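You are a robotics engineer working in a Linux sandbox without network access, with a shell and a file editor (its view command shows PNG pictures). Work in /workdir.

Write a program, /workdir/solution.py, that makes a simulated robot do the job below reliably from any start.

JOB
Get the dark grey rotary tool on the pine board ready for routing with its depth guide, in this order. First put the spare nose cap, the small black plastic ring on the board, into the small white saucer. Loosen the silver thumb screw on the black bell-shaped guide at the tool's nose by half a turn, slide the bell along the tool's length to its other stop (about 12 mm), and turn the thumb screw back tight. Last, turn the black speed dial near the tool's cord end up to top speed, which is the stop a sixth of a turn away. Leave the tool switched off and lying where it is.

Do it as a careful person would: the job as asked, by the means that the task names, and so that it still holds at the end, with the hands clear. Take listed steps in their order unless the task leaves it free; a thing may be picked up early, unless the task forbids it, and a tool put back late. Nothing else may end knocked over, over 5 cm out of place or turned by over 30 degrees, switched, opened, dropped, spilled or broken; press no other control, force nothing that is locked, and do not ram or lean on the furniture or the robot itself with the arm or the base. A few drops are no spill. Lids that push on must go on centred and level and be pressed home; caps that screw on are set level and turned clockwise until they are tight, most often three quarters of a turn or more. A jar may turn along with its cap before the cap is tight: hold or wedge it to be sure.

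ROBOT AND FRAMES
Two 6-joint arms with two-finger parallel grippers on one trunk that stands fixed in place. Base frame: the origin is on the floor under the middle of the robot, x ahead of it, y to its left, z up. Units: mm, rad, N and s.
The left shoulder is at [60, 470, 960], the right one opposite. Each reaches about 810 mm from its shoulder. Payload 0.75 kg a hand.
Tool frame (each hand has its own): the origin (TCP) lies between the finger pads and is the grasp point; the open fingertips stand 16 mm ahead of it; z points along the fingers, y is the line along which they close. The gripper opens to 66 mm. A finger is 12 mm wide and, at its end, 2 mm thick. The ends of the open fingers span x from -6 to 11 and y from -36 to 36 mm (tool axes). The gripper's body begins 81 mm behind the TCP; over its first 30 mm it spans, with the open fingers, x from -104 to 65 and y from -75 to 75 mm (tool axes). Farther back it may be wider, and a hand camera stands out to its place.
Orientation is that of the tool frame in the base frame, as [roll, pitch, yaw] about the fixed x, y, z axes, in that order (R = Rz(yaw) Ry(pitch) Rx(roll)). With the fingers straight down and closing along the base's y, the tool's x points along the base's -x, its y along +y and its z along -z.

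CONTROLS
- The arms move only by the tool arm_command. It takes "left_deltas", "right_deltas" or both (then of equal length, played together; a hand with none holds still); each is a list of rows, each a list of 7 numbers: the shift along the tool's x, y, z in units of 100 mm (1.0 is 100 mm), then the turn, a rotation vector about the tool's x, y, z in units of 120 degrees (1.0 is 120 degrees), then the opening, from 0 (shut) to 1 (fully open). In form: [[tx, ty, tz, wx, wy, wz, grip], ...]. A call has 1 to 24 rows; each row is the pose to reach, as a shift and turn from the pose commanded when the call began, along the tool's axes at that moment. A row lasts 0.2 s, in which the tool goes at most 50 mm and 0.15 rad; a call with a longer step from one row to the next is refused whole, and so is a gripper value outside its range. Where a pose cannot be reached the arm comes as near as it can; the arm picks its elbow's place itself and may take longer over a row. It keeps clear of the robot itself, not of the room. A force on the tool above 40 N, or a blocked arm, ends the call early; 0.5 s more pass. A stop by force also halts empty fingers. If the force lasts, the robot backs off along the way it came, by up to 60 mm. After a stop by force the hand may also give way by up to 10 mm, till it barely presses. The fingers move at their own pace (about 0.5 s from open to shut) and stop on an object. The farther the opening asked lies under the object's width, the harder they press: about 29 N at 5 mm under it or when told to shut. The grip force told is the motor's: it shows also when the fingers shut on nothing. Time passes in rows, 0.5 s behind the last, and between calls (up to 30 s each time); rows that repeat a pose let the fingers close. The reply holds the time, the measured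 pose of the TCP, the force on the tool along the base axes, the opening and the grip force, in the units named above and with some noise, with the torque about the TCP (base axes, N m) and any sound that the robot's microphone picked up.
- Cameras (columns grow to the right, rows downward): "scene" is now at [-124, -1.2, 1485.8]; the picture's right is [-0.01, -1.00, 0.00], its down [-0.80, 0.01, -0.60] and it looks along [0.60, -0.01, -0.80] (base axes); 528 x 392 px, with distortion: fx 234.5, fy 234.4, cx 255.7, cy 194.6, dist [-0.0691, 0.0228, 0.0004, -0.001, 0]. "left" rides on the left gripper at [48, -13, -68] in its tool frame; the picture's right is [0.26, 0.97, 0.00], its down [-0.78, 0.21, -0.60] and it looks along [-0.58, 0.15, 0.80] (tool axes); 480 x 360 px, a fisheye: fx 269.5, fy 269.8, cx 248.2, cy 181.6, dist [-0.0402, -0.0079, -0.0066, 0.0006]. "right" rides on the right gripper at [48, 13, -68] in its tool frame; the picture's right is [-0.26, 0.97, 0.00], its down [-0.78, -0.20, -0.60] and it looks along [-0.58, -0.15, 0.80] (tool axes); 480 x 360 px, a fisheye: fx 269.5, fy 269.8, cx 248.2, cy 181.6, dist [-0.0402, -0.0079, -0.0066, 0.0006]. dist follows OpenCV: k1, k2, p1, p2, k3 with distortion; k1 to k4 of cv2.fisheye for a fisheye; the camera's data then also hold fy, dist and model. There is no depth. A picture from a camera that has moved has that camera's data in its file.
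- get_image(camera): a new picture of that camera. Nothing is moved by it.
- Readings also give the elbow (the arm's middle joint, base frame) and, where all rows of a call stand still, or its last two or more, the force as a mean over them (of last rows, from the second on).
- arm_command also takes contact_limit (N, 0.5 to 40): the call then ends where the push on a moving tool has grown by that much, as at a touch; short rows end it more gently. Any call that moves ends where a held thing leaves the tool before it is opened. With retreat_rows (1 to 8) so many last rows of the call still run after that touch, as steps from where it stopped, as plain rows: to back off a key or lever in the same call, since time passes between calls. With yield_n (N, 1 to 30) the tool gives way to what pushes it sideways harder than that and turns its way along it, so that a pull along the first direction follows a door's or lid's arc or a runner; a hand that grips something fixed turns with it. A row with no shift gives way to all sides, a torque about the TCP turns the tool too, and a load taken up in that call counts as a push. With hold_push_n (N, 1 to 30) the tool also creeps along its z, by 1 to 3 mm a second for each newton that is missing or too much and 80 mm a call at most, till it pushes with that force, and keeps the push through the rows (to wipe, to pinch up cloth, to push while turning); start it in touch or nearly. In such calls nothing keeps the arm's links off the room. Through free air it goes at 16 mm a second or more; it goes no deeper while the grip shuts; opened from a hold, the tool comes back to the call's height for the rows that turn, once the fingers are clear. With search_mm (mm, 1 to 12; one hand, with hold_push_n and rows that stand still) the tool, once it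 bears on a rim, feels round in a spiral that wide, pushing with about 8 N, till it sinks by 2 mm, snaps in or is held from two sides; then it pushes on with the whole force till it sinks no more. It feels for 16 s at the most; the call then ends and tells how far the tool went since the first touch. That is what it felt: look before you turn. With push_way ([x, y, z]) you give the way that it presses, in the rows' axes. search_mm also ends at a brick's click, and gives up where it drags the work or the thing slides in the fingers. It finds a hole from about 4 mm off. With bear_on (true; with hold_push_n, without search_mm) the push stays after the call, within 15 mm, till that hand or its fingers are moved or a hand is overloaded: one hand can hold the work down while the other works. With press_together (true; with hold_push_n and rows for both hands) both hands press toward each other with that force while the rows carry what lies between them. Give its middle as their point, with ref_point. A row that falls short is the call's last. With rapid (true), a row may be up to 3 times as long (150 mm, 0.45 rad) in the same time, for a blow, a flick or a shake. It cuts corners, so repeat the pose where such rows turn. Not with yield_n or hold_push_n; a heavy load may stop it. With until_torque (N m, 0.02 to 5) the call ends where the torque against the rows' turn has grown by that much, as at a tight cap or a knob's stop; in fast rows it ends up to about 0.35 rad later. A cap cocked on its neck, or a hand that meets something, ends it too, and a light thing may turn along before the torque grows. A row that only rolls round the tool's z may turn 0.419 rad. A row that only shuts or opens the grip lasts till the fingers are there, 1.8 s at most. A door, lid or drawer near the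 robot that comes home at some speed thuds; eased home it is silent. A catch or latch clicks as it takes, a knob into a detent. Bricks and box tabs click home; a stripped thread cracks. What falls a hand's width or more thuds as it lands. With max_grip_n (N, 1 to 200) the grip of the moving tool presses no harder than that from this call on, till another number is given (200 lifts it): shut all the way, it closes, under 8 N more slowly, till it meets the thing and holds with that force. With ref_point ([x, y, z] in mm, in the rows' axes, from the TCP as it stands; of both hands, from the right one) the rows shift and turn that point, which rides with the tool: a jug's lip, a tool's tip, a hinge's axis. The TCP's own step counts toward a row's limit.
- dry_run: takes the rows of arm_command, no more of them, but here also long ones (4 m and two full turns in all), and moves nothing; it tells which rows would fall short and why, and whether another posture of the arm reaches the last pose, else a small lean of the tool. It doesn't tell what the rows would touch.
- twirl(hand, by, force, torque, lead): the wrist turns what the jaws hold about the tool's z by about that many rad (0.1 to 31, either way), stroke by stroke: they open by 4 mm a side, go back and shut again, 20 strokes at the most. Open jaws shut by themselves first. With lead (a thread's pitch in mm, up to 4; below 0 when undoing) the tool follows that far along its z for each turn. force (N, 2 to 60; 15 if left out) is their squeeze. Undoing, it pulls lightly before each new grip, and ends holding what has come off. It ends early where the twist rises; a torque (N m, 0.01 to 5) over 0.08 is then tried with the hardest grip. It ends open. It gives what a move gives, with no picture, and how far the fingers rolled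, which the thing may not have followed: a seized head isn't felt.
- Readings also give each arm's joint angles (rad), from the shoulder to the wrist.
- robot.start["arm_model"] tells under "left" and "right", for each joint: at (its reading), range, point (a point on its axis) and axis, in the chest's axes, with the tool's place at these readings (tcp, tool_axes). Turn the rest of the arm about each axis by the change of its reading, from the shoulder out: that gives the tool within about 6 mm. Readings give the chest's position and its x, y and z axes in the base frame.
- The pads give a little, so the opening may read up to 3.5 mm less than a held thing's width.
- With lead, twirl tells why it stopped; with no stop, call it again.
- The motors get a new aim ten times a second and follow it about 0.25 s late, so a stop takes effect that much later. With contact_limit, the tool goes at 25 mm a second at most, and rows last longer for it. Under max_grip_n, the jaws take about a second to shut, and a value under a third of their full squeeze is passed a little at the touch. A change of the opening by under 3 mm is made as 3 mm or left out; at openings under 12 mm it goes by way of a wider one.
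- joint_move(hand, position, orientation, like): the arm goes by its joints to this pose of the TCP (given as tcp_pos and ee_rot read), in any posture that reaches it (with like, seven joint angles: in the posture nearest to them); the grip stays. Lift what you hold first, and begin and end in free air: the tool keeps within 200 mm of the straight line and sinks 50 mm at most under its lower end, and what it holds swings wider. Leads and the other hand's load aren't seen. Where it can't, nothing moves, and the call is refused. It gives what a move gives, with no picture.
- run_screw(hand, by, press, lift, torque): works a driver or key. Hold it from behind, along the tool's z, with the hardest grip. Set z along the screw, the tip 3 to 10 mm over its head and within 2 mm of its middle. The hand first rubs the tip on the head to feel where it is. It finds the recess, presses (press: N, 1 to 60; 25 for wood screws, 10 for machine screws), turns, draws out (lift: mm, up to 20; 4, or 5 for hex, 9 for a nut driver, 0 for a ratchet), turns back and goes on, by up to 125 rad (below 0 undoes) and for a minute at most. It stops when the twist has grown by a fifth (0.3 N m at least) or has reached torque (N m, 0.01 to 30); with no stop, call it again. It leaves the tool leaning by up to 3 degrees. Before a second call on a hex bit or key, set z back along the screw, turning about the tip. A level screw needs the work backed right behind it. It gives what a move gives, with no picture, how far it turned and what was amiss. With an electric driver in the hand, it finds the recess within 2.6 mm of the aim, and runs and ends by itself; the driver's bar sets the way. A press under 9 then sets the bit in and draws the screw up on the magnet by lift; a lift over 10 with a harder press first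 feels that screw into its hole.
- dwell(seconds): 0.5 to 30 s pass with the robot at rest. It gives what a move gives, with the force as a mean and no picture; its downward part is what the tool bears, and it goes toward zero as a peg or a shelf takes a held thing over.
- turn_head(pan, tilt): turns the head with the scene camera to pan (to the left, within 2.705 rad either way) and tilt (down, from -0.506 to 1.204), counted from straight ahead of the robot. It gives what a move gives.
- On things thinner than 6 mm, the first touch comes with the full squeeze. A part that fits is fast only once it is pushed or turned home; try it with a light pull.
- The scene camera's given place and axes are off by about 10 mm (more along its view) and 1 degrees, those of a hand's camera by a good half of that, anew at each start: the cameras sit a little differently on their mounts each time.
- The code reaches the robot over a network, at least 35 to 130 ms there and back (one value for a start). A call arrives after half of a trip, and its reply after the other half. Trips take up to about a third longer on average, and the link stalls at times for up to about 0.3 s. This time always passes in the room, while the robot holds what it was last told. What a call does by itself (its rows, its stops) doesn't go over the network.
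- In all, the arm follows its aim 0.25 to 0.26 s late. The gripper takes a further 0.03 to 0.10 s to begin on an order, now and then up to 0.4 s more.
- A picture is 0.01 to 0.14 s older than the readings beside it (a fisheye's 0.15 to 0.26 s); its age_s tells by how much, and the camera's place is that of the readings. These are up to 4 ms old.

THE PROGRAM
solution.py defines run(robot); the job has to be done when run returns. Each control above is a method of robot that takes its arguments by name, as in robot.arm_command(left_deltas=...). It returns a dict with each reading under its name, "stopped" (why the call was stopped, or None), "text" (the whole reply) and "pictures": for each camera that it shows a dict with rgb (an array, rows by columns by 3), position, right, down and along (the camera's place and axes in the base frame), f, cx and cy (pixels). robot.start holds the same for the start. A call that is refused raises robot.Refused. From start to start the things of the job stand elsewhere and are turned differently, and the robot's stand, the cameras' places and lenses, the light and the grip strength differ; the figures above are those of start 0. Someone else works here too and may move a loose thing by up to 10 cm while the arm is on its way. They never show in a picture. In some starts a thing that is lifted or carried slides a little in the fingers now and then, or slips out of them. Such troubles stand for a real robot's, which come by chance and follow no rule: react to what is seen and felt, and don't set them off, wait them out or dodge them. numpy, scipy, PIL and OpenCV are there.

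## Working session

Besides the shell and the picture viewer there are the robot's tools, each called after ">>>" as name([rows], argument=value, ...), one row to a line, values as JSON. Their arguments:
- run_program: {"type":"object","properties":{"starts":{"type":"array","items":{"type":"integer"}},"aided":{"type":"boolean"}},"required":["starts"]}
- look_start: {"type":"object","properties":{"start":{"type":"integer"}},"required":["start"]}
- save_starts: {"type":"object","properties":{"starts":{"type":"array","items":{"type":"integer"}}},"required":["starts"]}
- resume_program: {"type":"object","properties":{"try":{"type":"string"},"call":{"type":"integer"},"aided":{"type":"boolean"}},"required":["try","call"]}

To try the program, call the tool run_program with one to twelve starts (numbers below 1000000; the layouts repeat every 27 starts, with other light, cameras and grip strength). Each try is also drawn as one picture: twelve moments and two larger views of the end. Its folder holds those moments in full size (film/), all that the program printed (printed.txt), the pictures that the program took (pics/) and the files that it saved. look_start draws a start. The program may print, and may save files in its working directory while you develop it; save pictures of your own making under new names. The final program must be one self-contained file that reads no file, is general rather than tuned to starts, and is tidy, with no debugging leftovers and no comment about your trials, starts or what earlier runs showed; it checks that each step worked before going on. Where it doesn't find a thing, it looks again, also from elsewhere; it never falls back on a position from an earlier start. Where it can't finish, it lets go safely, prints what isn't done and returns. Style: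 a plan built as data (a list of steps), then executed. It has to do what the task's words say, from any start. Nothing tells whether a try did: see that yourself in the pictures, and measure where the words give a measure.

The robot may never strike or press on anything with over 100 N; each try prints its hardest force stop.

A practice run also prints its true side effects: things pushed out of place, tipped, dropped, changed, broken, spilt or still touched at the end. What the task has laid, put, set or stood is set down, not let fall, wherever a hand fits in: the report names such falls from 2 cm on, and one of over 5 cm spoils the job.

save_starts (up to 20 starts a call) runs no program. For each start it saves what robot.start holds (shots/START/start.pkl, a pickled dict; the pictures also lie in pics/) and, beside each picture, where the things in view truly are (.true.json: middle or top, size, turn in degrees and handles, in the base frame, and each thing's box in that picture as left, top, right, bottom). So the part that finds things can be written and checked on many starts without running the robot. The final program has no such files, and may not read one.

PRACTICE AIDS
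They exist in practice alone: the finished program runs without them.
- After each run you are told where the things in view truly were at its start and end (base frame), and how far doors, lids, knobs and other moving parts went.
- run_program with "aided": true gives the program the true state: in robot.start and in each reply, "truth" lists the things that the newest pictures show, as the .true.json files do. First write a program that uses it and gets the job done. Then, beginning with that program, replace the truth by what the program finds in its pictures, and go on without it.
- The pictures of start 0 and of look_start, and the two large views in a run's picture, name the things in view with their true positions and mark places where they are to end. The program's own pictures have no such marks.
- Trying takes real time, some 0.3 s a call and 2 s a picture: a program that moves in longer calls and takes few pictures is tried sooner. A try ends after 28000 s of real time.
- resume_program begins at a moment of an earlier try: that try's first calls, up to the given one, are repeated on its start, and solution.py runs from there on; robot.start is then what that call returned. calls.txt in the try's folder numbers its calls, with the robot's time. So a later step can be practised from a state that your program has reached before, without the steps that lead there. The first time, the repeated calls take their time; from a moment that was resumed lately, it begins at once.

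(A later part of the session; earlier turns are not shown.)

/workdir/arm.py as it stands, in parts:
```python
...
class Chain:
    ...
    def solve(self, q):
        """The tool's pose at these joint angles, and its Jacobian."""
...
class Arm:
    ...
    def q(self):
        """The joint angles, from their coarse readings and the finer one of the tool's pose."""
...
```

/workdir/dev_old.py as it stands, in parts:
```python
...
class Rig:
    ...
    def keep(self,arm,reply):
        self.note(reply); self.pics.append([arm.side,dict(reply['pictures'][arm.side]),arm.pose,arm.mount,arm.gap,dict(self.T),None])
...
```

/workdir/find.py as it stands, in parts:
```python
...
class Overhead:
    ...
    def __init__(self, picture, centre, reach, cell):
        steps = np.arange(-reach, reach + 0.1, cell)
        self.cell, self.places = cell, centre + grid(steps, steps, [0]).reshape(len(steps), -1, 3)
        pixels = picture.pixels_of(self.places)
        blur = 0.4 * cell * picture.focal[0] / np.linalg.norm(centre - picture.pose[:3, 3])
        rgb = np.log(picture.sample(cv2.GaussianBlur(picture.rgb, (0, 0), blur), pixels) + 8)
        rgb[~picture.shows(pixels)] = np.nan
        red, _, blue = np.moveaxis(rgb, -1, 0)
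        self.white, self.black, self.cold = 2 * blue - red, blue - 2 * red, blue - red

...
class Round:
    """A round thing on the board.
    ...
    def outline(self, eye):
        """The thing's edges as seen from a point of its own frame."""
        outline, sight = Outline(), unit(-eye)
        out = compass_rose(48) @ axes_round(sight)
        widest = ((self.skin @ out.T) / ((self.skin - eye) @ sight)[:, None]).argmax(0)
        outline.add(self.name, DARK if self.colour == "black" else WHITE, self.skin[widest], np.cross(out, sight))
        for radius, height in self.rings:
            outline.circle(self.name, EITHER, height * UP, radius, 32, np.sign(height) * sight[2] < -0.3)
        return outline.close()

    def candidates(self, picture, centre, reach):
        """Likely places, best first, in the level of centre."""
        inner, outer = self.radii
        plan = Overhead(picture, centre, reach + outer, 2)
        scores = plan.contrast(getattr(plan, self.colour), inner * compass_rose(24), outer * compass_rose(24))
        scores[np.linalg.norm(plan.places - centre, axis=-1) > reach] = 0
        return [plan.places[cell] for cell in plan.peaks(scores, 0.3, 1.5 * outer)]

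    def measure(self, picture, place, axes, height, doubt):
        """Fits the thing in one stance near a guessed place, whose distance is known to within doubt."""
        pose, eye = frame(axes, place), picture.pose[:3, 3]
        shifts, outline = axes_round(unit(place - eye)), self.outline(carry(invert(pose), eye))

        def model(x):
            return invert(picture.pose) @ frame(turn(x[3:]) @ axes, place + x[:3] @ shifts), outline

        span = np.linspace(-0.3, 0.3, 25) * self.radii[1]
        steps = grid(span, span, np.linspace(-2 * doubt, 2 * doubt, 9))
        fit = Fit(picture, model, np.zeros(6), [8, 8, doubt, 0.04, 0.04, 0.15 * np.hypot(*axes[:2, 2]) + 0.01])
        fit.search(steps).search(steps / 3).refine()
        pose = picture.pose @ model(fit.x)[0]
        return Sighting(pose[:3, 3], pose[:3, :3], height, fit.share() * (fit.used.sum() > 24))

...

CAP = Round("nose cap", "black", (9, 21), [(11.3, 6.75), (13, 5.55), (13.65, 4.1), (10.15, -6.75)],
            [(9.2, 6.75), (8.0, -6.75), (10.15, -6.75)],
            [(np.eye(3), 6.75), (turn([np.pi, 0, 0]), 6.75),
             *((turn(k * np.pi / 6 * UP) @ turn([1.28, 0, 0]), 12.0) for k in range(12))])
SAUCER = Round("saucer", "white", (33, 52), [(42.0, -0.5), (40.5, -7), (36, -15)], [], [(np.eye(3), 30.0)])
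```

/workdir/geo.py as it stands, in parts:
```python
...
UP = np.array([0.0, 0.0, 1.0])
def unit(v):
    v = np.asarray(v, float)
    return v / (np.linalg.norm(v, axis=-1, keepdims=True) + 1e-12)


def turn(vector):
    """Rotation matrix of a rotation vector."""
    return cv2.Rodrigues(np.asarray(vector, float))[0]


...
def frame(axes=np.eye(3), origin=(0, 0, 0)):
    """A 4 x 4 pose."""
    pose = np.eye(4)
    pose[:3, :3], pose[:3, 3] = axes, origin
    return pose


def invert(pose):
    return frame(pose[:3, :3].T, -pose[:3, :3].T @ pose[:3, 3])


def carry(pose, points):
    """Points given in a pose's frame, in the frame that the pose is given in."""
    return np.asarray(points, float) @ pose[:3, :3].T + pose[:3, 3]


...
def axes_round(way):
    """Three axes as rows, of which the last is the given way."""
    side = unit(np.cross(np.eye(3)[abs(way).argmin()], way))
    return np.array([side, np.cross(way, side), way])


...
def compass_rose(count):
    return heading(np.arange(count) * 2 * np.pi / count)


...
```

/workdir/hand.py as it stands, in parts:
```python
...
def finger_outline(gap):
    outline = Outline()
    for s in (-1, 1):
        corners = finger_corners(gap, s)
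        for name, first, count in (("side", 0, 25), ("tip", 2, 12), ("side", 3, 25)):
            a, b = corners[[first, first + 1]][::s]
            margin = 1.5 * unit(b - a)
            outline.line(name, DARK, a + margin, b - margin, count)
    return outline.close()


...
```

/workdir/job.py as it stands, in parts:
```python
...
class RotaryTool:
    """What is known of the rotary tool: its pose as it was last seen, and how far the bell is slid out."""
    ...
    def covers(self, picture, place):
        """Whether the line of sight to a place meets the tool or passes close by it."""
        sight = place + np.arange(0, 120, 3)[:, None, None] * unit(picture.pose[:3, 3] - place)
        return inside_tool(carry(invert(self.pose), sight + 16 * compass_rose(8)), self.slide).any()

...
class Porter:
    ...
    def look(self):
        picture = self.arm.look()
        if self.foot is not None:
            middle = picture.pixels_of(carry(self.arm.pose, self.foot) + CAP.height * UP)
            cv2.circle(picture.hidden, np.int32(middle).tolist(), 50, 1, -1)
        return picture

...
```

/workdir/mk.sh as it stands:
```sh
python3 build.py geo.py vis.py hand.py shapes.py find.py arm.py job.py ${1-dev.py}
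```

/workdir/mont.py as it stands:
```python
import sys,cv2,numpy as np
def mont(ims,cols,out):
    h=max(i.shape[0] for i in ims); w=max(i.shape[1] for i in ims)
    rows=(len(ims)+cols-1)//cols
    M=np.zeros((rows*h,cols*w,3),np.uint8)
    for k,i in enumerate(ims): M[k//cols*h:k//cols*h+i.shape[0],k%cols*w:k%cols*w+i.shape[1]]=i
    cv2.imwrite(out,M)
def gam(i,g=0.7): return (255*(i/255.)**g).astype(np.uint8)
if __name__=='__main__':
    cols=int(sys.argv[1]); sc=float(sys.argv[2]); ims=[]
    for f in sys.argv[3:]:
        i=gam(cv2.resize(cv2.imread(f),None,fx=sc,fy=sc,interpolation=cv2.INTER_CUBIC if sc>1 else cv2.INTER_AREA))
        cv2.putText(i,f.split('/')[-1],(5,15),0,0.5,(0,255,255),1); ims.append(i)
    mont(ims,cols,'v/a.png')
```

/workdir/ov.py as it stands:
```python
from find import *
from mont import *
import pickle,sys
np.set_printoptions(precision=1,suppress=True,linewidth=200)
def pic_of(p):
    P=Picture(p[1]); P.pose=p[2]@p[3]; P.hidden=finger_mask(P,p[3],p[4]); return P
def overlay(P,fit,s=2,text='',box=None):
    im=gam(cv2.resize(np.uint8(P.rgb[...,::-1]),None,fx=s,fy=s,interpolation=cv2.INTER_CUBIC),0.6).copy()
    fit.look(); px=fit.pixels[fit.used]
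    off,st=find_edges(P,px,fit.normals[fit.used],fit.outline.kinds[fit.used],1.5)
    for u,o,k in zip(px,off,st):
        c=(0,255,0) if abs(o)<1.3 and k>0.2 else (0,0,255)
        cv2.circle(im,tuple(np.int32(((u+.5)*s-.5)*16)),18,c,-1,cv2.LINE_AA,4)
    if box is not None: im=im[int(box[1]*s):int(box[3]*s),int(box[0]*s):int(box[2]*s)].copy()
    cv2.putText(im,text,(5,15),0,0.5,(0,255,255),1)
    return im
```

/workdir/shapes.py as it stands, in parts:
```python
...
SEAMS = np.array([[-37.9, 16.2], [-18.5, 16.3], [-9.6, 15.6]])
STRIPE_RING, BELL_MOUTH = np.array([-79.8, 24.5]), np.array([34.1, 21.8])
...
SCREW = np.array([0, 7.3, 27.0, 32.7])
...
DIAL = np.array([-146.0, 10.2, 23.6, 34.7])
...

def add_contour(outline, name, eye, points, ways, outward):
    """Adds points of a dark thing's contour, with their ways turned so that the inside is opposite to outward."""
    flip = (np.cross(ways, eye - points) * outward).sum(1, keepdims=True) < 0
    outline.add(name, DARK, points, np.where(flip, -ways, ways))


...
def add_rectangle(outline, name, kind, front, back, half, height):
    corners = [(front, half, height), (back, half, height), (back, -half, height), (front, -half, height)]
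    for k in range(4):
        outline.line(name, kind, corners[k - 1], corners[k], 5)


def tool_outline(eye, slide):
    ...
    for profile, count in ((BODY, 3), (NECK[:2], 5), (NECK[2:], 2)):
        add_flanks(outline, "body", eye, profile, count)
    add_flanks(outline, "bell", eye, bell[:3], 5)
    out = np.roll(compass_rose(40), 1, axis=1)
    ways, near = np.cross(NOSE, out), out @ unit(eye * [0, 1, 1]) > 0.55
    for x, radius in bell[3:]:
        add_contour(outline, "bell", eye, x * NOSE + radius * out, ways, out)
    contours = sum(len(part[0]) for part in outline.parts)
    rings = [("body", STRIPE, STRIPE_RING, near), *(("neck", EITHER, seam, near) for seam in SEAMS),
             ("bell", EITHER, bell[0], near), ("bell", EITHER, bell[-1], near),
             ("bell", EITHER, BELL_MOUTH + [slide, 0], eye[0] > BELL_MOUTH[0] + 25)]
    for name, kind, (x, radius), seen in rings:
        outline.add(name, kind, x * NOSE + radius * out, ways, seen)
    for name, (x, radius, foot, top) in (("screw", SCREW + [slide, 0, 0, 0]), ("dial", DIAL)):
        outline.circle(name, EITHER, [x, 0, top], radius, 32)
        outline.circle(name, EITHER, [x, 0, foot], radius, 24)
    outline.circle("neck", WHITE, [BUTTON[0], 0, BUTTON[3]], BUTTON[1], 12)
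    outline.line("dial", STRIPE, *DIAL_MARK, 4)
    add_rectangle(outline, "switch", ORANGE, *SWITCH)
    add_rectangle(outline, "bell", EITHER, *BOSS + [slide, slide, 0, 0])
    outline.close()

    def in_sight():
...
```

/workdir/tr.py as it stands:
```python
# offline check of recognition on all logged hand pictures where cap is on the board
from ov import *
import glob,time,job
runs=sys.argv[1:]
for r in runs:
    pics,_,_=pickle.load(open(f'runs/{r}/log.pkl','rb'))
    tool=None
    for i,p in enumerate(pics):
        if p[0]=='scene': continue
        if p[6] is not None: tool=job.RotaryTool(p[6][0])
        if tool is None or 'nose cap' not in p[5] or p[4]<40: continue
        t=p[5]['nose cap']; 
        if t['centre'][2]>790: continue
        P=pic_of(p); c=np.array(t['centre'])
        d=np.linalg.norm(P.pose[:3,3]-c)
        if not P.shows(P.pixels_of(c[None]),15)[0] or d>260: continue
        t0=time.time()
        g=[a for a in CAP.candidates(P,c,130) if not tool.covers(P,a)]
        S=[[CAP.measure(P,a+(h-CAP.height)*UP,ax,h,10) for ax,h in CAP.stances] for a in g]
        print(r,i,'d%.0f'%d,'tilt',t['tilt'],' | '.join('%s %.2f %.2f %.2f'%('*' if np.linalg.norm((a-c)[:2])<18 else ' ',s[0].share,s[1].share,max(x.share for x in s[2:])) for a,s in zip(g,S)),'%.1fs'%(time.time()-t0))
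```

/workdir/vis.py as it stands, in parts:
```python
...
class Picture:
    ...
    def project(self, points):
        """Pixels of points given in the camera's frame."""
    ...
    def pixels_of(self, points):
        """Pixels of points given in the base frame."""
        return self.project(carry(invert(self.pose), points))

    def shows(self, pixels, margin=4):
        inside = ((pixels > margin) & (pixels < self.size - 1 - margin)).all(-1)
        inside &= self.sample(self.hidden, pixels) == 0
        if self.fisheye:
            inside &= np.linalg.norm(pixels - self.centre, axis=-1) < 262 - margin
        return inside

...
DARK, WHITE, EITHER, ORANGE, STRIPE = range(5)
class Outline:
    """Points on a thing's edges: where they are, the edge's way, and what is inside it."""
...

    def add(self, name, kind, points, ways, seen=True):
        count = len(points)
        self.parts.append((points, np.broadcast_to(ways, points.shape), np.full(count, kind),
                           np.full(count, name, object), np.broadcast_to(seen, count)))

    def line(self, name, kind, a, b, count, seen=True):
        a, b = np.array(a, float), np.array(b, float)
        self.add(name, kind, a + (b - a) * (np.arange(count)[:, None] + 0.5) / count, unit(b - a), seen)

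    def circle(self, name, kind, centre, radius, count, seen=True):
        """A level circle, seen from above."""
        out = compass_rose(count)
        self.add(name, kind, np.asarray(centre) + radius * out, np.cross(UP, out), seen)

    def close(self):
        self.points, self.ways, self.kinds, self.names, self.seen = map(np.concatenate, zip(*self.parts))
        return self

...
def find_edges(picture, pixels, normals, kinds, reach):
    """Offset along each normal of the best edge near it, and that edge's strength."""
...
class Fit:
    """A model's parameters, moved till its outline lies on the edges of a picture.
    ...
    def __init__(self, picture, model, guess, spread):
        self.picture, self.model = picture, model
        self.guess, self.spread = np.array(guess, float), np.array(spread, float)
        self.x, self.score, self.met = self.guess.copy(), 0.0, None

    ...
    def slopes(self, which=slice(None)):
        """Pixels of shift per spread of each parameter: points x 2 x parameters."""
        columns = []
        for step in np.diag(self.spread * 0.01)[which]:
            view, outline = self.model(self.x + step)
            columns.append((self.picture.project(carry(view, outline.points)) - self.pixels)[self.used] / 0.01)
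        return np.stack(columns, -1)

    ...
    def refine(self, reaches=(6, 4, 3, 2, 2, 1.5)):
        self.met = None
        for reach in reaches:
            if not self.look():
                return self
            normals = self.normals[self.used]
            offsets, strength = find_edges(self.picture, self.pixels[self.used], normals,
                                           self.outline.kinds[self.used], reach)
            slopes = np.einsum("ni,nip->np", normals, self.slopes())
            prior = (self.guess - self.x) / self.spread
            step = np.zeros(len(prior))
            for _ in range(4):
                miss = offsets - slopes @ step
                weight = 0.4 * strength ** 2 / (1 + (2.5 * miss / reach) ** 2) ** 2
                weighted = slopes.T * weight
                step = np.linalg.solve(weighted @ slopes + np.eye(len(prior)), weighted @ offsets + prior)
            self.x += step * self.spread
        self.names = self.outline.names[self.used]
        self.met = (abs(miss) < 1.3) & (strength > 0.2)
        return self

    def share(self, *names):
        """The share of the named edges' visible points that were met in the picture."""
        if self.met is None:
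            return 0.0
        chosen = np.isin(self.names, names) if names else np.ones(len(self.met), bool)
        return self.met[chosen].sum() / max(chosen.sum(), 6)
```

```bash
cd /workdir; python3 - <<'E'
s=open('find.py').read()
i=s.index("        outline, sight = Outline(), unit(-eye)"); j=s.index("        for radius, height in self.rings")
s=s[:i]+'''        outline, sight = Outline(), unit(-eye)
        seen = (self.skin - eye) @ axes_round(sight).T
        flat = np.float32(seen[:, :2] / seen[:, 2:])
        hull = cv2.convexHull(flat, clockwise=True, returnPoints=False).ravel()
        hull = np.r_[hull, hull[0]]
        run = np.r_[0, np.linalg.norm(np.diff(flat[hull], axis=0), axis=1).cumsum()]
        corners = np.transpose([np.interp(np.linspace(0, run[-1], 145), run, axis) for axis in self.skin[hull].T])
        outline.add(self.name, DARK if self.colour == "black" else WHITE,
                    corners[1::3], unit(corners[2::3] - corners[:-1:3]))
'''+s[j:]
open('find.py','w').write(s)
E
python3 tr.py 022_start17 022_start7 022_start10 022_start24 021_start1 021_start3
```

```text
022_start17 6 d211 tilt 180 * 0.89 0.64 0.76 |   0.33 0.31 0.54 |   0.42 0.34 0.57 3.0s
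022_start17 7 d164 tilt 180 * 0.68 0.60 0.54 1.3s
022_start17 8 d130 tilt 180 * 0.62 0.54 0.48 |   0.46 0.42 0.49 3.2s
022_start17 9 d110 tilt 180 * 0.57 0.55 0.41 |   0.32 0.24 0.43 2.9s
022_start17 12 d246 tilt 0 * 0.75 0.83 0.76 |   0.66 0.77 0.84 2.5s
022_start17 13 d207 tilt 0 * 0.74 0.87 0.70 |   0.39 0.51 0.64 2.5s
022_start17 14 d167 tilt 0 * 0.57 0.84 0.71 |   0.00 0.00 0.69 2.0s
022_start17 15 d117 tilt 0 * 0.71 0.91 0.65 |   0.19 0.25 0.41 2.0s
022_start17 16 d92 tilt 0 * 0.62 0.87 0.54 |   0.19 0.33 0.38 2.1s
022_start17 20 d208 tilt 0 * 0.74 0.84 0.64 |   0.47 0.46 0.60 2.7s
022_start17 21 d162 tilt 0 * 0.57 0.78 0.69 |   0.61 0.48 0.62 |   0.35 0.35 0.47 4.2s
022_start17 22 d118 tilt 0 * 0.62 0.84 0.64 |   0.67 0.58 0.71 |   0.12 0.22 0.31 3.6s
022_start17 23 d94 tilt 0 * 0.59 0.83 0.60 |   0.56 0.47 0.74 |   0.30 0.30 0.56 3.4s
022_start17 27 d213 tilt 0 * 0.74 0.87 0.66 |   0.42 0.52 0.56 2.3s
022_start17 28 d163 tilt 0 * 0.64 0.72 0.61 |   0.47 0.51 0.79 2.6s
022_start17 29 d118 tilt 0 * 0.54 0.84 0.70 |   0.38 0.38 0.60 |   0.27 0.40 0.38 3.6s
022_start17 30 d93 tilt 0 * 0.70 0.86 0.70 |   0.38 0.44 0.56 |   0.32 0.39 0.41 3.8s
022_start17 34 d213 tilt 0 * 0.81 0.89 0.69 |   0.33 0.51 0.73 |   0.36 0.37 0.46 3.6s
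022_start17 41 d209 tilt 0 * 0.72 0.87 0.64 |   0.44 0.54 0.62 |   0.30 0.37 0.46 3.3s
022_start7 6 d211 tilt 180 * 0.86 0.63 0.68 1.3s
022_start7 7 d157 tilt 180 * 0.64 0.57 0.62 1.3s
022_start7 8 d119 tilt 180 * 0.57 0.56 0.47 1.4s
022_start7 9 d102 tilt 180 * 0.55 0.50 0.38 |   0.16 0.21 0.30 2.4s
022_start10 6 d227 tilt 180 * 0.75 0.68 0.74 |   0.25 0.33 0.52 |   0.41 0.43 0.62 2.3s
022_start10 7 d171 tilt 180 * 0.70 0.53 0.58 |   0.23 0.29 0.48 2.5s
022_start10 8 d139 tilt 180 * 0.65 0.49 0.55 |   0.41 0.46 0.54 2.5s
022_start10 9 d120 tilt 180   0.64 0.50 0.41 |   0.39 0.47 0.55 2.7s
022_start24 10 d211 tilt 180 * 0.75 0.66 0.62 |   0.30 0.37 0.41 2.2s
022_start24 11 d156 tilt 180 * 0.74 0.49 0.60 |   0.26 0.25 0.51 2.5s
022_start24 12 d115 tilt 180 * 0.68 0.54 0.47 1.4s
022_start24 13 d96 tilt 180 * 0.64 0.47 0.47 |   0.33 0.36 0.43 2.6s
021_start1 6 d217 tilt 180 * 0.85 0.71 0.74 1.0s
021_start1 7 d164 tilt 180 * 0.80 0.55 0.62 |   0.30 0.30 0.52 2.2s
021_start1 8 d128 tilt 180 * 0.74 0.48 0.51 |   0.35 0.41 0.47 2.3s
021_start1 9 d109 tilt 180   0.68 0.42 0.45 |   0.40 0.38 0.48 2.4s
021_start3 6 d211 tilt 180 * 0.84 0.73 0.71 |   0.27 0.25 0.48 1.9s
021_start3 7 d155 tilt 180 * 0.84 0.57 0.64 |   0.28 0.27 0.42 2.2s
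021_start3 8 d115 tilt 180 * 0.74 0.54 0.54 |   0.40 0.49 0.27 2.2s
021_start3 9 d95 tilt 180 * 0.69 0.46 0.45 |   0.56 0.57 0.27 |   0.23 0.19 0.59 3.2s
```

```bash
cd /workdir; cat > om.py <<'E'
from ov import *
import find,job
F=[]
old=Fit.refine
def ref(self,*a): F.append(self); return old(self,*a)
Fit.refine=ref
ims=[]
# args: RUN c12 c12.1 (second candidate) s5 ...
for a in sys.argv[1:]:
    if '_' in a: pics,_,_=pickle.load(open(f'runs/{a}/log.pkl','rb')); continue
    th={'c':CAP,'s':SAUCER}[a[0]]; i,k=map(int,(a[1:]+'.0').split('.')[:2]); p=pics[i]; P=pic_of(p)
    tool=job.RotaryTool([q[6][0] for q in pics[:i+1] if q[6] is not None][-1])
    t=p[5]['nose cap' if th is CAP else 'oil saucer']['centre']
    g=np.r_[t[:2],779+th.height]; c=[x for x in th.candidates(P,g,130 if k else 40) if not tool.covers(P,x)] or [g]
    F.clear(); S=[th.measure(P,c[k]+(h-th.height)*UP,ax,h,10) for ax,h in th.stances]; b=int(np.argmax([s.share for s in S]))
    x,y=P.pixels_of(c[k]); r=60 if th is CAP else 120; x=np.clip(x,r,480-r); y=np.clip(y,r,360-r)
    ims.append(overlay(P,F[b],180/r,'%s st%d %.2f %s'%(a,b,S[b].share,S[b].place),(x-r,y-r,x+r,y+r))[:358,:358])
mont(ims,4,'v/a.png')
E
python3 om.py 022_start17 c12.1 c28.1 c34.1 c23.1 c7 c8 022_start7 c6 c7 c8 022_start10 c6 c7 c9
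```

```text
(no output)
```

View /workdir/v/a.png

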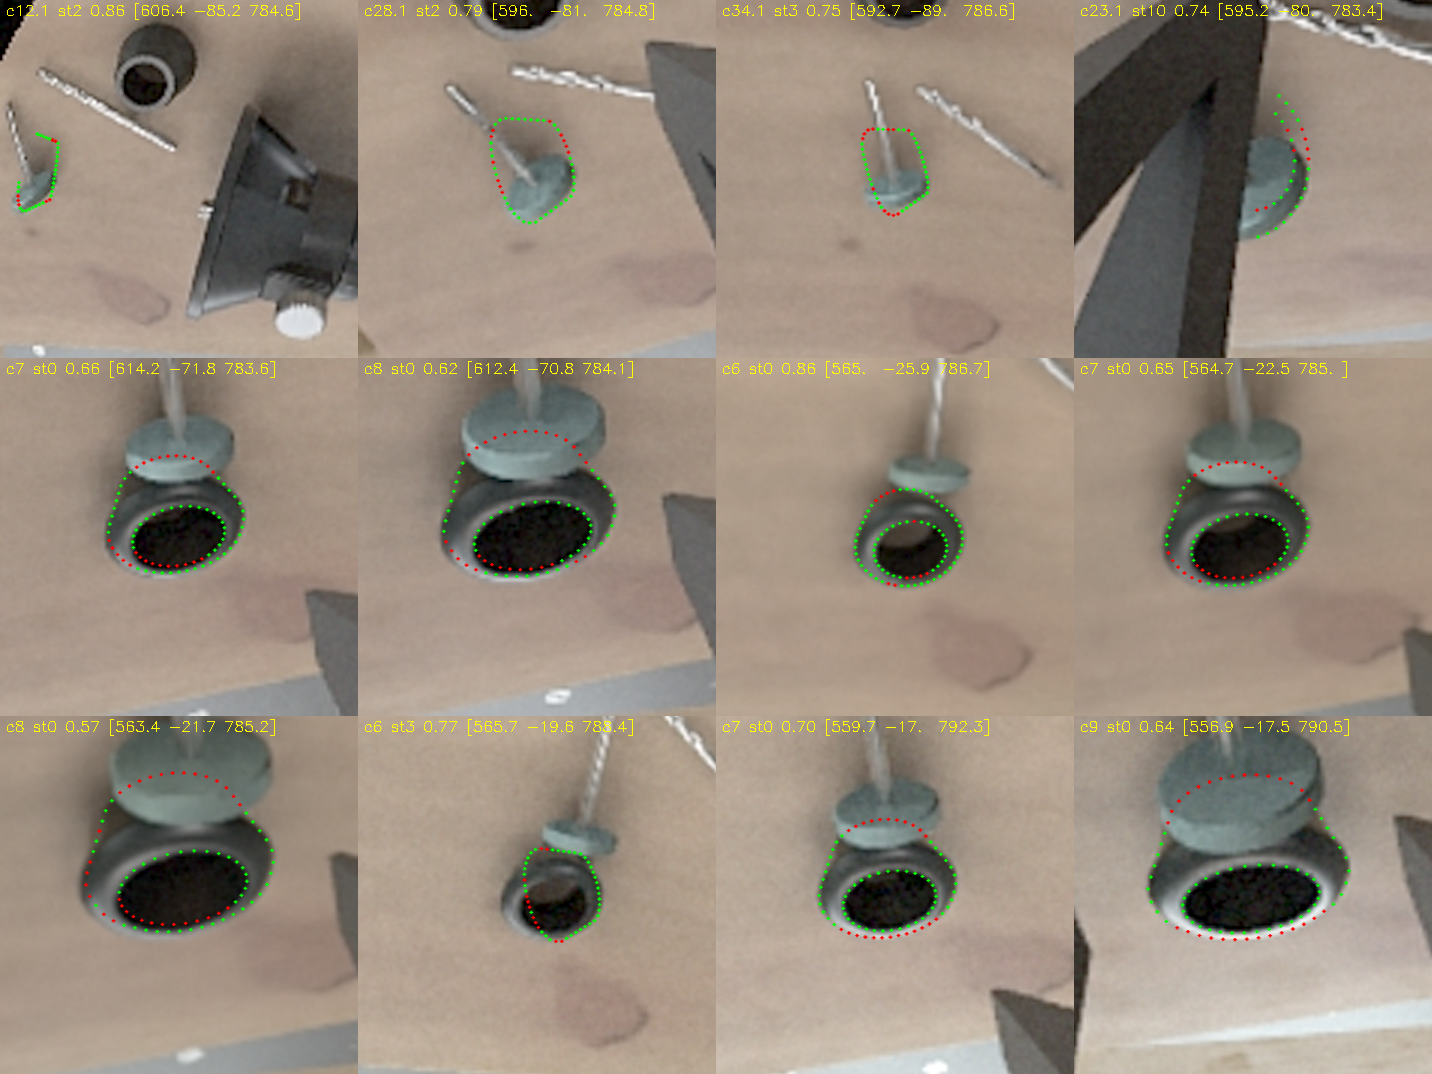

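```bash
cd /workdir; cat > pf.py <<'E'
from ov import *
import find,find_old
from scipy.optimize import least_squares
data=[]
for r,idx in (('022_start17',(7,8,9,14,15,16,22,23,29,30)),('022_start7',(7,8,9)),('022_start10',(7,8,9)),('022_start24',(11,12,13)),('021_start1',(7,8,9)),('021_start3',(7,8,9))):
    pics,_,_=pickle.load(open(f'runs/{r}/log.pkl','rb'))
    for i in idx:
        P=pic_of(pics[i]); t=pics[i][5]['nose cap']
        c=CAP.candidates(P,np.r_[t['centre'][:2],786],40)[0]
        s=CAP.measure(P,c,*CAP.stances[int(t['tilt']==0)],10)
        o=find_old.CAP.measure(P,s.place+6.75*UP,6) if t['tilt'] else None
        data.append([P,s,np.zeros(6),r,i,o])
def mk(g): return Round('c','black',(9,21),[(11.3+g[0],6.75),(13+g[1],5.55),(13.65,4.1+g[2]),(10.15+g[3],-6.75)],[(9.2+g[4],6.75+g[5]),(8+g[6],-6.75),(10.15+g[3],-6.75)],CAP.stances)
g=np.zeros(7); sp=np.array([5,5,8,.02,.02,.01]); gs=np.array([1,.5,1,.5,.5,1,.5])
for it in range(5):
    H=np.eye(7); b=-g/gs; keep=[]
    for d in data:
        P,s,x0=d[:3]; eye=P.pose[:3,3]; shifts=axes_round(unit(s.place-eye))
        def model(x):
            pose=frame(turn(x[3:6])@s.axes,s.place+x[:3]@shifts)
            return invert(P.pose)@pose,mk(x[6:]).outline(carry(invert(frame(s.axes,s.place)),eye))
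        f=Fit(P,model,np.r_[np.zeros(6),g],np.r_[sp,gs*1e-3]); f.x[:6]=x0; f.refine((3,2,1.5)); d[2]=f.x[:6].copy()
        f.spread[6:]=gs; f.look(); n=f.normals[f.used]
        off,st=find_edges(P,f.pixels[f.used],n,f.outline.kinds[f.used],2)
        J=np.einsum('ni,nip->np',n,f.slopes()); w=0.4*st**2*(st>0.5)/(1+(off/1.2)**2)**2
        A=(J.T*w)@J+np.diag([1]*6+[0]*7); v=(J.T*w)@off+np.r_[-f.x[:6]/sp,np.zeros(7)]
        K=A[6:,:6]@np.linalg.inv(A[:6,:6]); H+=A[6:,6:]-K@A[:6,6:]; b+=v[6:]-K@v[:6]
        keep.append('%s %d %.2f new %s old %s tilt %s'%(d[3],d[4],f.share(),s.place+f.x[:3]@shifts,None if d[5] is None else d[5]-6.75*UP,f.x[3:5]*57))
    g=g+np.linalg.solve(H,b)*gs; print((g*100).round())
print('\n'.join(keep))
E
python3 pf.py
```

```text
[-54. -26. -14. -18.   3.  13. -11.]
[-79. -39. -18. -24.   4.  18. -15.]
[-95. -48. -18. -25.   4.  22. -15.]
[-87. -51. -15. -25.   5.  28. -15.]
[-92. -56. -12. -24.   6.  32. -14.]
022_start17 7 0.75 new [612.2 -72.8 785.7] old [611.3 -73.2 787.2] tilt [-0.1  0. ]
022_start17 8 0.71 new [610.6 -71.6 785.6] old [609.9 -71.9 786.6] tilt [-0.1 -0.2]
022_start17 9 0.72 new [610.  -70.6 785.2] old [609.5 -70.7 785.8] tilt [-0.1 -0.4]
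022_start17 14 0.88 new [535.1 -42.1 782.6] old None tilt [-0.3 -0.1]
022_start17 15 0.95 new [533.1 -39.9 783.6] old None tilt [-0.4 -0.3]
022_start17 16 0.91 new [532.8 -39.  783.3] old None tilt [-0.3 -0.5]
022_start17 22 0.84 new [535.7 -60.5 784.3] old None tilt [-0.4 -0.4]
022_start17 23 0.87 new [534.7 -59.4 784.5] old None tilt [-0.4 -0.4]
022_start17 29 0.85 new [535.8 -81.7 786.6] old None tilt [-0.4 -0.4]
022_start17 30 0.88 new [535.1 -80.6 785.8] old None tilt [-0.5 -0.5]
022_start7 7 0.75 new [563.  -23.5 786.9] old [563.3 -23.2 786.4] tilt [-0.1 -0.1]
022_start7 8 0.72 new [561.1 -23.2 787.2] old [559.7 -23.8 788.6] tilt [-0.1 -0.3]
022_start7 9 0.66 new [560.8 -22.9 787. ] old [559.9 -23.1 787.7] tilt [-0.3 -0.4]
022_start10 7 0.72 new [558.6 -17.3 793. ] old [558.  -17.5 793.6] tilt [ 0.  -0.1]
022_start10 8 0.71 new [556.6 -17.  791.6] old [555.9 -17.2 792.3] tilt [ 0. -0.]
022_start10 9 0.75 new [556.4 -17.6 790.5] old [555.6 -17.7 791.1] tilt [0.  0.1]
022_start24 11 0.75 new [512.4 -29.3 785.5] old [512.6 -29.3 785.6] tilt [0.  0.2]
022_start24 12 0.65 new [512.7 -29.1 785.4] old [512.6 -29.1 785.8] tilt [0.  0.2]
022_start24 13 0.66 new [513.1 -29.  785.3] old [513.  -29.1 785.8] tilt [-0.   0.3]
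021_start1 7 0.79 new [512.2 -15.7 794.1] old [512.  -15.8 794.5] tilt [ 0.  -0.1]
021_start1 8 0.72 new [509.8 -15.8 793.2] old [509.4 -15.9 793.4] tilt [ 0.1 -0.3]
021_start1 9 0.65 new [508.6 -15.9 791.8] old [508.1 -16.  792.2] tilt [ 0.  -0.4]
021_start3 7 0.85 new [562.5 -82.2 786.9] old [562.3 -82.2 787.3] tilt [-0.1 -0. ]
021_start3 8 0.69 new [563.  -80.9 786.4] old [562.7 -80.9 786.9] tilt [-0.1  0. ]
021_start3 9 0.66 new [563.2 -79.9 785.6] old [563.  -79.9 786. ] tilt [-0.1  0.1]
```

```bash
cd /workdir; grep -n "share(\|\.names\|\.met\|\.score\|\.cold" geo.py vis.py hand.py shapes.py find.py arm.py job.py | cut -c1-140; cp vis.py vis_old.py; cp shapes.py shapes_old.py; python3 - <<'E'
import re
s=open('vis.py').read()
s=s.replace('''    def add(self, name, kind, points, ways, seen=True):
        count = len(points)
        self.parts.append((points, np.broadcast_to(ways, points.shape), np.full(count, kind),
                           np.full(count, name, object), np.broadcast_to(seen, count)))

    def line(self, name, kind, a, b, count, seen=True):
        a, b = np.array(a, float), np.array(b, float)
        self.add(name, kind, a + (b - a) * (np.arange(count)[:, None] + 0.5) / count, unit(b - a), seen)

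    def circle(self, name, kind, centre, radius, count, seen=True):
        """A level circle, seen from above."""
        out = compass_rose(count)
        self.add(name, kind, np.asarray(centre) + radius * out, np.cross(UP, out), seen)

    def close(self):
        self.points, self.ways, self.kinds, self.names, self.seen = map(np.concatenate, zip(*self.parts))
''','''    def add(self, kind, points, ways, seen=True):
        count = len(points)
        self.parts.append((points, np.broadcast_to(ways, (count, 3)), np.full(count, kind), np.broadcast_to(seen, count)))

    def line(self, kind, a, b, count):
        a, b = np.array(a, float), np.array(b, float)
        self.add(kind, a + (b - a) * (np.arange(count)[:, None] + 0.5) / count, unit(b - a))

    def circle(self, kind, centre, radius, count, seen=True):
        """A level circle, seen from above."""
        out = compass_rose(count)
        self.add(kind, np.asarray(centre) + radius * out, np.cross(UP, out), seen)

    def close(self):
        self.points, self.ways, self.kinds, self.seen = map(np.concatenate, zip(*self.parts))
''')
i=s.index("        self.names = self.outline.names")
s=s[:i]+'''        self.met = strength * (abs(miss) < 1.3)
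        return self

    def share(self, strength=0.2):
        """The share of the outline's visible points that lie on edges of at least this strength."""
        return (self.met > strength).sum() / max(len(self.met), 24)
'''
s=s.replace("self.x, self.score, self.met = self.guess.copy(), 0.0, None","self.x, self.score, self.met = self.guess.copy(), 0.0, np.zeros(0)").replace("        self.met = None\n","")
open('vis.py','w').write(s)
s=open('hand.py').read()
s=s.replace('''for name, first, count in (("side", 0, 25), ("tip", 2, 12), ("side", 3, 25)):''','for first, count in ((0, 25), (2, 12), (3, 25)):').replace("outline.line(name, DARK","outline.line(DARK")
open('hand.py','w').write(s)
s=open('shapes.py').read()
s=s.replace("outline, name, ","outline, ").replace("outline.add(name, ","outline.add(").replace("outline.line(name, ","outline.line(")
s=s.replace('''    rings = [("body", STRIPE, STRIPE_RING, near), *(("neck", EITHER, seam, near) for seam in SEAMS),
             ("bell", EITHER, bell[0], near), ("bell", EITHER, bell[-1], near),
             ("bell", EITHER, BELL_MOUTH + [slide, 0], eye[0] > BELL_MOUTH[0] + 25)]
    for name, kind, (x, radius), seen in rings:''','''    rings = [(STRIPE, STRIPE_RING, near), *((EITHER, ring, near) for ring in (*SEAMS, bell[0], bell[-1])),
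             (EITHER, BELL_MOUTH + [slide, 0], eye[0] > BELL_MOUTH[0] + 25)]
    for kind, (x, radius), seen in rings:''')
s=s.replace('''for name, (x, radius, foot, top) in (("screw", SCREW + [slide, 0, 0, 0]), ("dial", DIAL)):''','for x, radius, foot, top in (SCREW + [slide, 0, 0, 0], DIAL):')
s=s.replace("outline.circle(name, ","outline.circle(")
s=re.sub(r'"(body|bell|neck|dial|switch)", ','',s)
open('shapes.py','w').write(s)
s=open('find.py').read()
s=s.replace("outline.add(self.name, DARK if self.colour == \"black\" else WHITE,\n                    corners[1::3]","outline.add(DARK if self.colour == \"black\" else WHITE, corners[1::3]").replace("outline.circle(self.name, ","outline.circle(")
s=s.replace("fit.share() * (fit.used.sum() > 24)","(fit.share() + fit.share(0.5)) / 2")
s=s.replace('''[(11.3, 6.75), (13, 5.55), (13.65, 4.1), (10.15, -6.75)],
            [(9.2, 6.75), (8.0, -6.75), (10.15, -6.75)],''','''[(10.4, 6.75), (12.45, 5.55), (13.65, 4.0), (9.9, -6.75)],
            [(9.25, 7.0), (7.85, -6.75), (9.9, -6.75)],''')
s=s.replace("self.white, self.black, self.cold = 2 * blue - red, blue - 2 * red, blue - red","self.white, self.black = 2 * blue - red, blue - 2 * red")
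open('find.py','w').write(s)
E
grep -n "name" vis.py hand.py shapes.py; sed -i 's/(fit.share() + fit.share(0.5)) \/ 2/fit.share(0.5)/' find.py;  python3 tr.py 022_start17 022_start7 022_start10 022_start24 021_start1 021_start3
```

```text
vis.py:77:        self.points, self.ways, self.kinds, self.names, self.seen = map(np.concatenate, zip(*self.parts))
vis.py:147:        self.x, self.score, self.met = self.guess.copy(), 0.0, None
vis.py:172:            self.score = scores.max()
vis.py:176:        self.met = None
vis.py:192:        self.names = self.outline.names[self.used]
vis.py:193:        self.met = (abs(miss) < 1.3) & (strength > 0.2)
vis.py:196:    def share(self, *names):
vis.py:198:        if self.met is None:
vis.py:200:        chosen = np.isin(self.names, names) if names else np.ones(len(self.met), bool)
vis.py:201:        return self.met[chosen].sum() / max(chosen.sum(), 6)
shapes.py:117:    fit = max((fit.refine(reaches) for fit in sorted(fits, key=lambda fit: -fit.score)[:3]), key=Fit.share)
find.py:15:        self.white, self.black, self.cold = 2 * blue - red, blue - 2 * red, blue - red
find.py:110:        return Sighting(pose[:3, 3], pose[:3, :3], height, fit.share() * (fit.used.sum() > 24))
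arm.py:268:            self.calibrated = fit.share() > 0.6
job.py:42:        fits = [found for found in fits if found[0].share() >= least]
job.py:44:            _, self.pose, self.slide = max(fits, key=lambda found: found[0].share())
job.py:57:        if fits[0][0].share() < 0.6:
022_start17 6 d211 tilt 180 * 0.93 0.59 0.62 |   0.21 0.22 0.50 |   0.36 0.32 0.46 3.4s
022_start17 7 d164 tilt 180 * 0.78 0.58 0.55 1.5s
022_start17 8 d130 tilt 180 * 0.72 0.51 0.45 |   0.34 0.28 0.35 3.4s
022_start17 9 d110 tilt 180 * 0.71 0.49 0.38 |   0.26 0.28 0.37 3.1s
022_start17 12 d246 tilt 0 * 0.81 0.85 0.64 |   0.53 0.67 0.65 2.9s
022_start17 13 d207 tilt 0 * 0.80 0.88 0.67 |   0.28 0.38 0.42 3.2s
022_start17 14 d167 tilt 0 * 0.56 0.87 0.55 |   0.33 0.33 0.60 2.4s
022_start17 15 d117 tilt 0 * 0.68 0.95 0.45 |   0.15 0.21 0.34 3.2s
022_start17 16 d92 tilt 0 * 0.49 0.88 0.48 |   0.17 0.15 0.44 3.1s
022_start17 20 d208 tilt 0 * 0.75 0.83 0.58 |   0.30 0.39 0.38 3.5s
022_start17 21 d162 tilt 0 * 0.54 0.75 0.53 |   0.26 0.33 0.38 |   0.33 0.31 0.38 6.5s
022_start17 22 d118 tilt 0 * 0.53 0.83 0.54 |   0.56 0.51 0.52 |   0.10 0.31 0.27 5.1s
022_start17 23 d94 tilt 0 * 0.59 0.86 0.49 |   0.47 0.38 0.61 |   0.37 0.32 0.54 4.3s
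022_start17 27 d213 tilt 0 * 0.75 0.87 0.67 |   0.28 0.40 0.39 3.4s
022_start17 28 d163 tilt 0 * 0.61 0.73 0.58 |   0.24 0.35 0.41 3.6s
022_start17 29 d118 tilt 0 * 0.51 0.66 0.55 |   0.28 0.30 0.39 |   0.25 0.36 0.33 5.0s
022_start17 30 d93 tilt 0 * 0.57 0.78 0.60 |   0.25 0.36 0.39 |   0.27 0.33 0.33 4.5s
022_start17 34 d213 tilt 0 * 0.82 0.90 0.61 |   0.28 0.46 0.40 |   0.25 0.33 0.40 4.8s
022_start17 41 d209 tilt 0 * 0.74 0.88 0.59 |   0.25 0.38 0.39 |   0.29 0.32 0.44 4.6s
022_start7 6 d211 tilt 180 * 0.84 0.60 0.69 1.7s
022_start7 7 d157 tilt 180 * 0.78 0.46 0.50 1.7s
022_start7 8 d119 tilt 180 * 0.69 0.52 0.45 1.8s
022_start7 9 d102 tilt 180 * 0.68 0.49 0.34 |   0.20 0.18 0.38 3.0s
022_start10 6 d227 tilt 180 * 0.74 0.61 0.71 |   0.22 0.21 0.48 |   0.18 0.20 0.45 2.9s
022_start10 7 d171 tilt 180 * 0.75 0.49 0.52 |   0.24 0.26 0.46 3.3s
022_start10 8 d139 tilt 180 * 0.74 0.52 0.53 |   0.21 0.29 0.39 3.1s
022_start10 9 d120 tilt 180   0.72 0.41 0.42 |   0.44 0.28 0.42 3.1s
022_start24 10 d211 tilt 180 * 0.74 0.55 0.61 |   0.21 0.22 0.25 2.3s
022_start24 11 d156 tilt 180 * 0.74 0.47 0.61 |   0.24 0.27 0.40 2.7s
022_start24 12 d115 tilt 180 * 0.65 0.46 0.43 1.5s
022_start24 13 d96 tilt 180 * 0.68 0.46 0.39 |   0.24 0.23 0.41 3.1s
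021_start1 6 d217 tilt 180 * 0.76 0.59 0.65 1.1s
021_start1 7 d164 tilt 180 * 0.78 0.49 0.52 |   0.25 0.27 0.52 2.8s
021_start1 8 d128 tilt 180 * 0.69 0.45 0.43 |   0.23 0.28 0.31 3.1s
021_start1 9 d109 tilt 180   0.68 0.40 0.44 |   0.29 0.32 0.33 2.9s
021_start3 6 d211 tilt 180 * 0.82 0.65 0.69 |   0.20 0.20 0.48 2.2s
021_start3 7 d155 tilt 180 * 0.82 0.49 0.59 |   0.26 0.23 0.38 2.8s
021_start3 8 d115 tilt 180 * 0.68 0.46 0.46 |   0.43 0.43 0.24 2.6s
021_start3 9 d95 tilt 180 * 0.66 0.41 0.34 |   0.41 0.39 0.22 |   0.20 0.15 0.42 4.0s
```

```bash
cd /workdir; cat > ts.py <<'E'
from ov import *
F=[]
old=Fit.refine
def ref(self,*a): F.append(self); return old(self,*a)
Fit.refine=ref
for r in sys.argv[1:]:
    pics,_,_=pickle.load(open(f'runs/{r}/log.pkl','rb')); out=[]
    for i,p in enumerate(pics[:20]):
        if p[0]!='right' or 'oil saucer' not in p[5]: continue
        P=pic_of(p); c=np.r_[p[5]['oil saucer']['centre'][:2],809]
        d=np.linalg.norm(P.pose[:3,3]-c)
        if not P.shows(P.pixels_of(c[None]),45)[0] or d>260: continue
        g=SAUCER.candidates(P,c,40)
        if not g: out.append('%d none'%i); continue
        s=SAUCER.measure(P,g[0],*SAUCER.stances[0],10); f=F[-1]
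        out.append('%d d%.0f g%.0f %.2f %.2f %.2f'%(i,d,p[4],f.share(),f.share(0.35),f.share(0.5)))
    print(r,' | '.join(out))
E
python3 ts.py 022_start17 022_start7 022_start10 022_start24 021_start1 021_start3 021_start7 021_start17 020_start0
```

```text
022_start17 5 d208 g66 0.81 0.81 0.81 | 12 d208 g66 0.79 0.79 0.79 | 19 d210 g66 0.79 0.79 0.79
022_start7 5 d200 g66 1.00 1.00 1.00 | 10 d104 g28 0.47 0.47 0.47 | 11 d206 g37 1.00 1.00 1.00
022_start10 5 d221 g66 0.81 0.81 0.81 | 10 d113 g28 0.75 0.75 0.75 | 11 d221 g38 0.73 0.73 0.73
022_start24 5 d207 g66 0.90 0.90 0.90 | 9 d208 g66 0.90 0.90 0.90 | 14 d105 g27 0.60 0.60 0.60 | 15 d210 g37 0.90 0.90 0.90
021_start1 5 d211 g66 0.65 0.65 0.65 | 10 d102 g28 0.56 0.53 0.50 | 11 d104 g28 0.55 0.52 0.52 | 12 d201 g38 0.62 0.62 0.62
021_start3 5 d235 g66 1.00 1.00 1.00 | 10 d100 g28 0.12 0.08 0.04 | 11 d205 g28 0.83 0.80 0.80 | 12 d105 g28 0.81 0.81 0.81 | 13 d90 g28 1.00 1.00 1.00 | 14 d208 g38 1.00 1.00 1.00
021_start7 5 d201 g66 1.00 1.00 1.00 | 10 d105 g28 0.50 0.50 0.50 | 11 d90 g28 0.65 0.65 0.65 | 12 d206 g37 1.00 1.00 1.00
021_start17 5 d206 g66 0.79 0.79 0.79 | 10 d110 g28 0.84 0.81 0.77 | 11 none | 12 d217 g28 0.64 0.61 0.59 | 13 d110 g28 0.78 0.72 0.72 | 14 d97 g28 0.63 0.63 0.63 | 17 d205 g66 0.77 0.77 0.77
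020_start0 6 d209 g66 1.00 1.00 1.00 | 12 d106 g27 0.68 0.68 0.68 | 13 none | 14 d219 g27 0.72 0.72 0.72 | 15 d112 g27 0.76 0.76 0.76 | 16 none
```

```bash
cd /workdir; python3 om.py 022_start17 s5 022_start10 s5 s10 s11 022_start24 s5 s14 021_start1 s5 s12 s10 022_start7 s10 021_start17 s12 021_start3 s10
```

```text
(no output)
```

View /workdir/v/a.png

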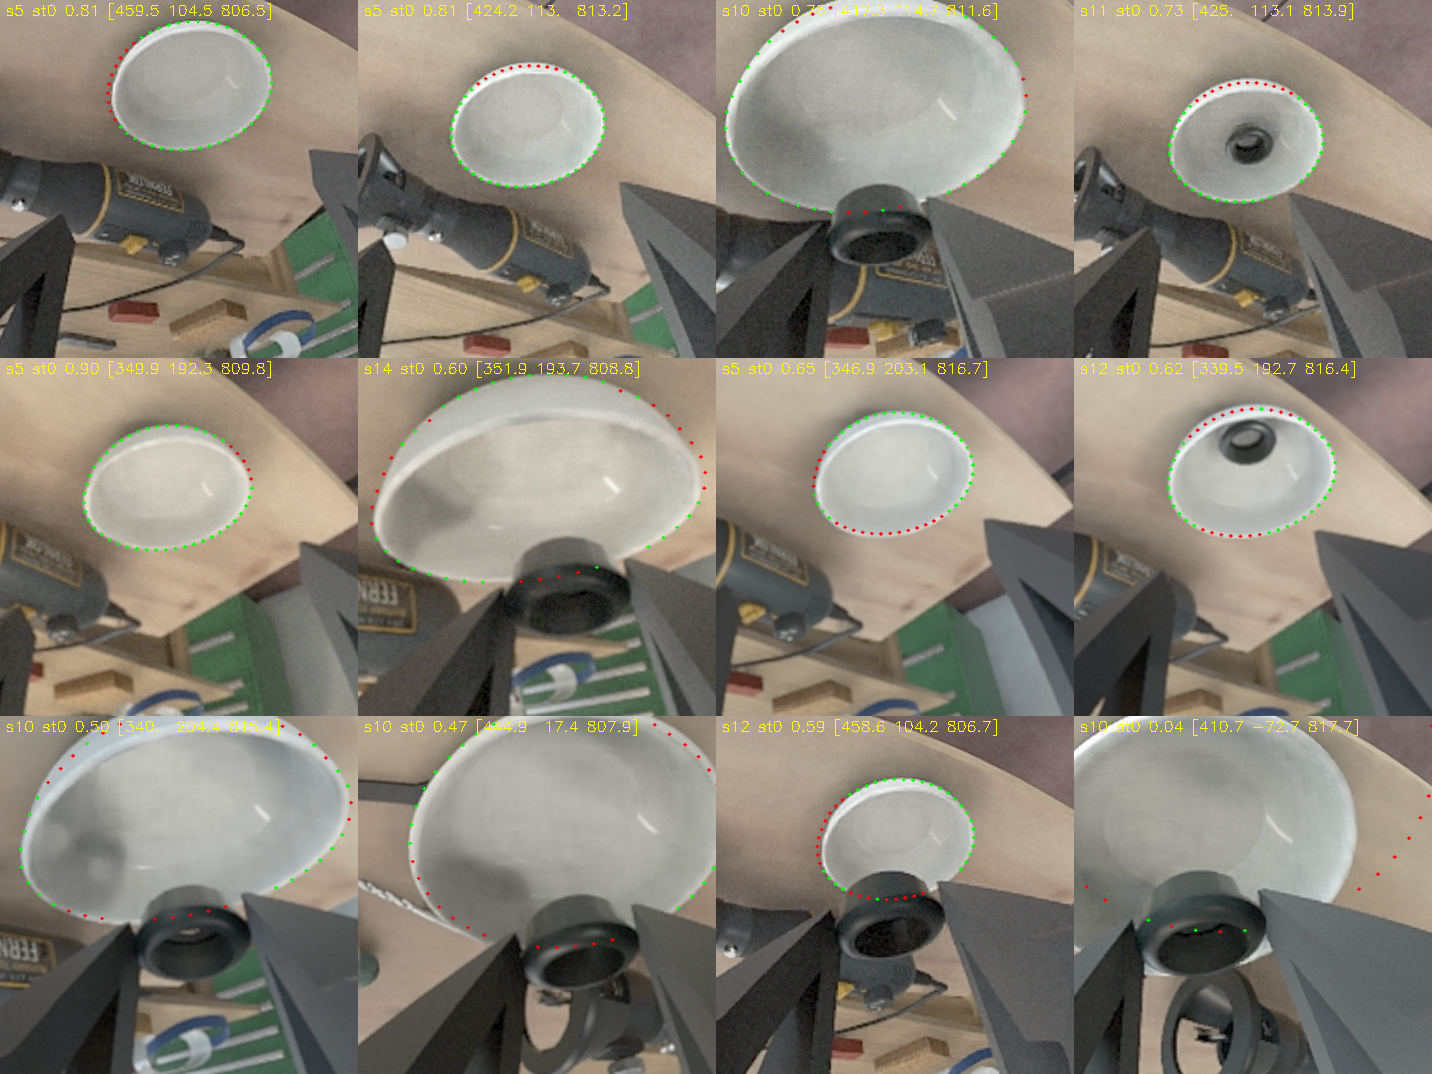

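```bash
cd /workdir; cat > pf2.py <<'E'
from ov import *
data=[]
for r,idx in (('022_start17',(5,12)),('022_start7',(5,10,11)),('022_start10',(5,10,11)),('022_start24',(5,14,15)),('021_start1',(5,10,11,12)),('021_start3',(5,12,13)),('021_start17',(10,13,14)),('020_start0',(6,12,15))):
    pics,_,_=pickle.load(open(f'runs/{r}/log.pkl','rb'))
    for i in idx:
        P=pic_of(pics[i]); t=pics[i][5]['oil saucer']
        if pics[i][4]<30: cv2.circle(P.hidden,np.int32(P.project(carry(invert(pics[i][3]),[4,0,12.]))).tolist(),50,1,-1)
        c=SAUCER.candidates(P,np.r_[t['centre'][:2],809],40)[0]
        s=SAUCER.measure(P,c,*SAUCER.stances[0],10)
        data.append([P,s,np.zeros(6),r,i,t['size']])
Z=np.array([0,-1.5,-7,-13,-19,-25.]); R0=np.array([41.3,42,40.5,37.4,32.5,26.])
def mk(g): return Round('c','white',(33,52),list(zip(R0+np.r_[g[0],0,g[1:]],Z)),[],SAUCER.stances)
g=np.zeros(5); sp=np.array([5,5,8,.03,.03,.01]); gs=np.array([1,1,1.5,2,2])
for it in range(6):
    H=np.eye(5); b=-g/gs; keep=[]
    for d in data:
        P,s,x0=d[:3]; eye=P.pose[:3,3]; shifts=axes_round(unit(s.place-eye))
        def model(x):
            pose=frame(turn(x[3:6]),s.place+x[:3]@shifts)
            return invert(P.pose)@pose,mk(x[6:]).outline(eye-s.place)
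        f=Fit(P,model,np.r_[np.zeros(6),g],np.r_[sp,gs*1e-3]); f.x[:6]=x0; f.refine((5,3,2,1.5)); d[2]=f.x[:6].copy(); sh=f.share(0.5)
        f.spread[6:]=gs; f.look(); n=f.normals[f.used]
        off,st=find_edges(P,f.pixels[f.used],n,f.outline.kinds[f.used],3)
        J=np.einsum('ni,nip->np',n,f.slopes()); w=0.4*st**2*(st>0.5)/(1+(off/2)**2)**2
        A=(J.T*w)@J+np.diag([1]*6+[0]*5); v=(J.T*w)@off+np.r_[-f.x[:6]/sp,np.zeros(5)]
        K=A[6:,:6]@np.linalg.inv(A[:6,:6]); H+=A[6:,6:]-K@A[:6,6:]; b+=v[6:]-K@v[:6]
        keep.append('%s %d %.2f->%.2f new %s old %s tilt %s %s'%(d[3],d[4],s.share,sh,s.place+f.x[:3]@shifts,s.place,f.x[3:5]*57,d[5]))
    g=g+np.linalg.solve(H,b)*gs; print(R0+np.r_[g[0],0,g[1:]])
print('\n'.join(keep))
E
python3 pf2.py
```

```text
Traceback (most recent call last):
  File "/workdir/pf2.py", line 8, in <module>
    c=SAUCER.candidates(P,np.r_[t['centre'][:2],809],40)[0]
      ~~~~~~~~~~~~~~~~~~~~~~~~~~~~~~~~~~~~~~~~~~~~~~~~~~^^^
IndexError: list index out of range
```

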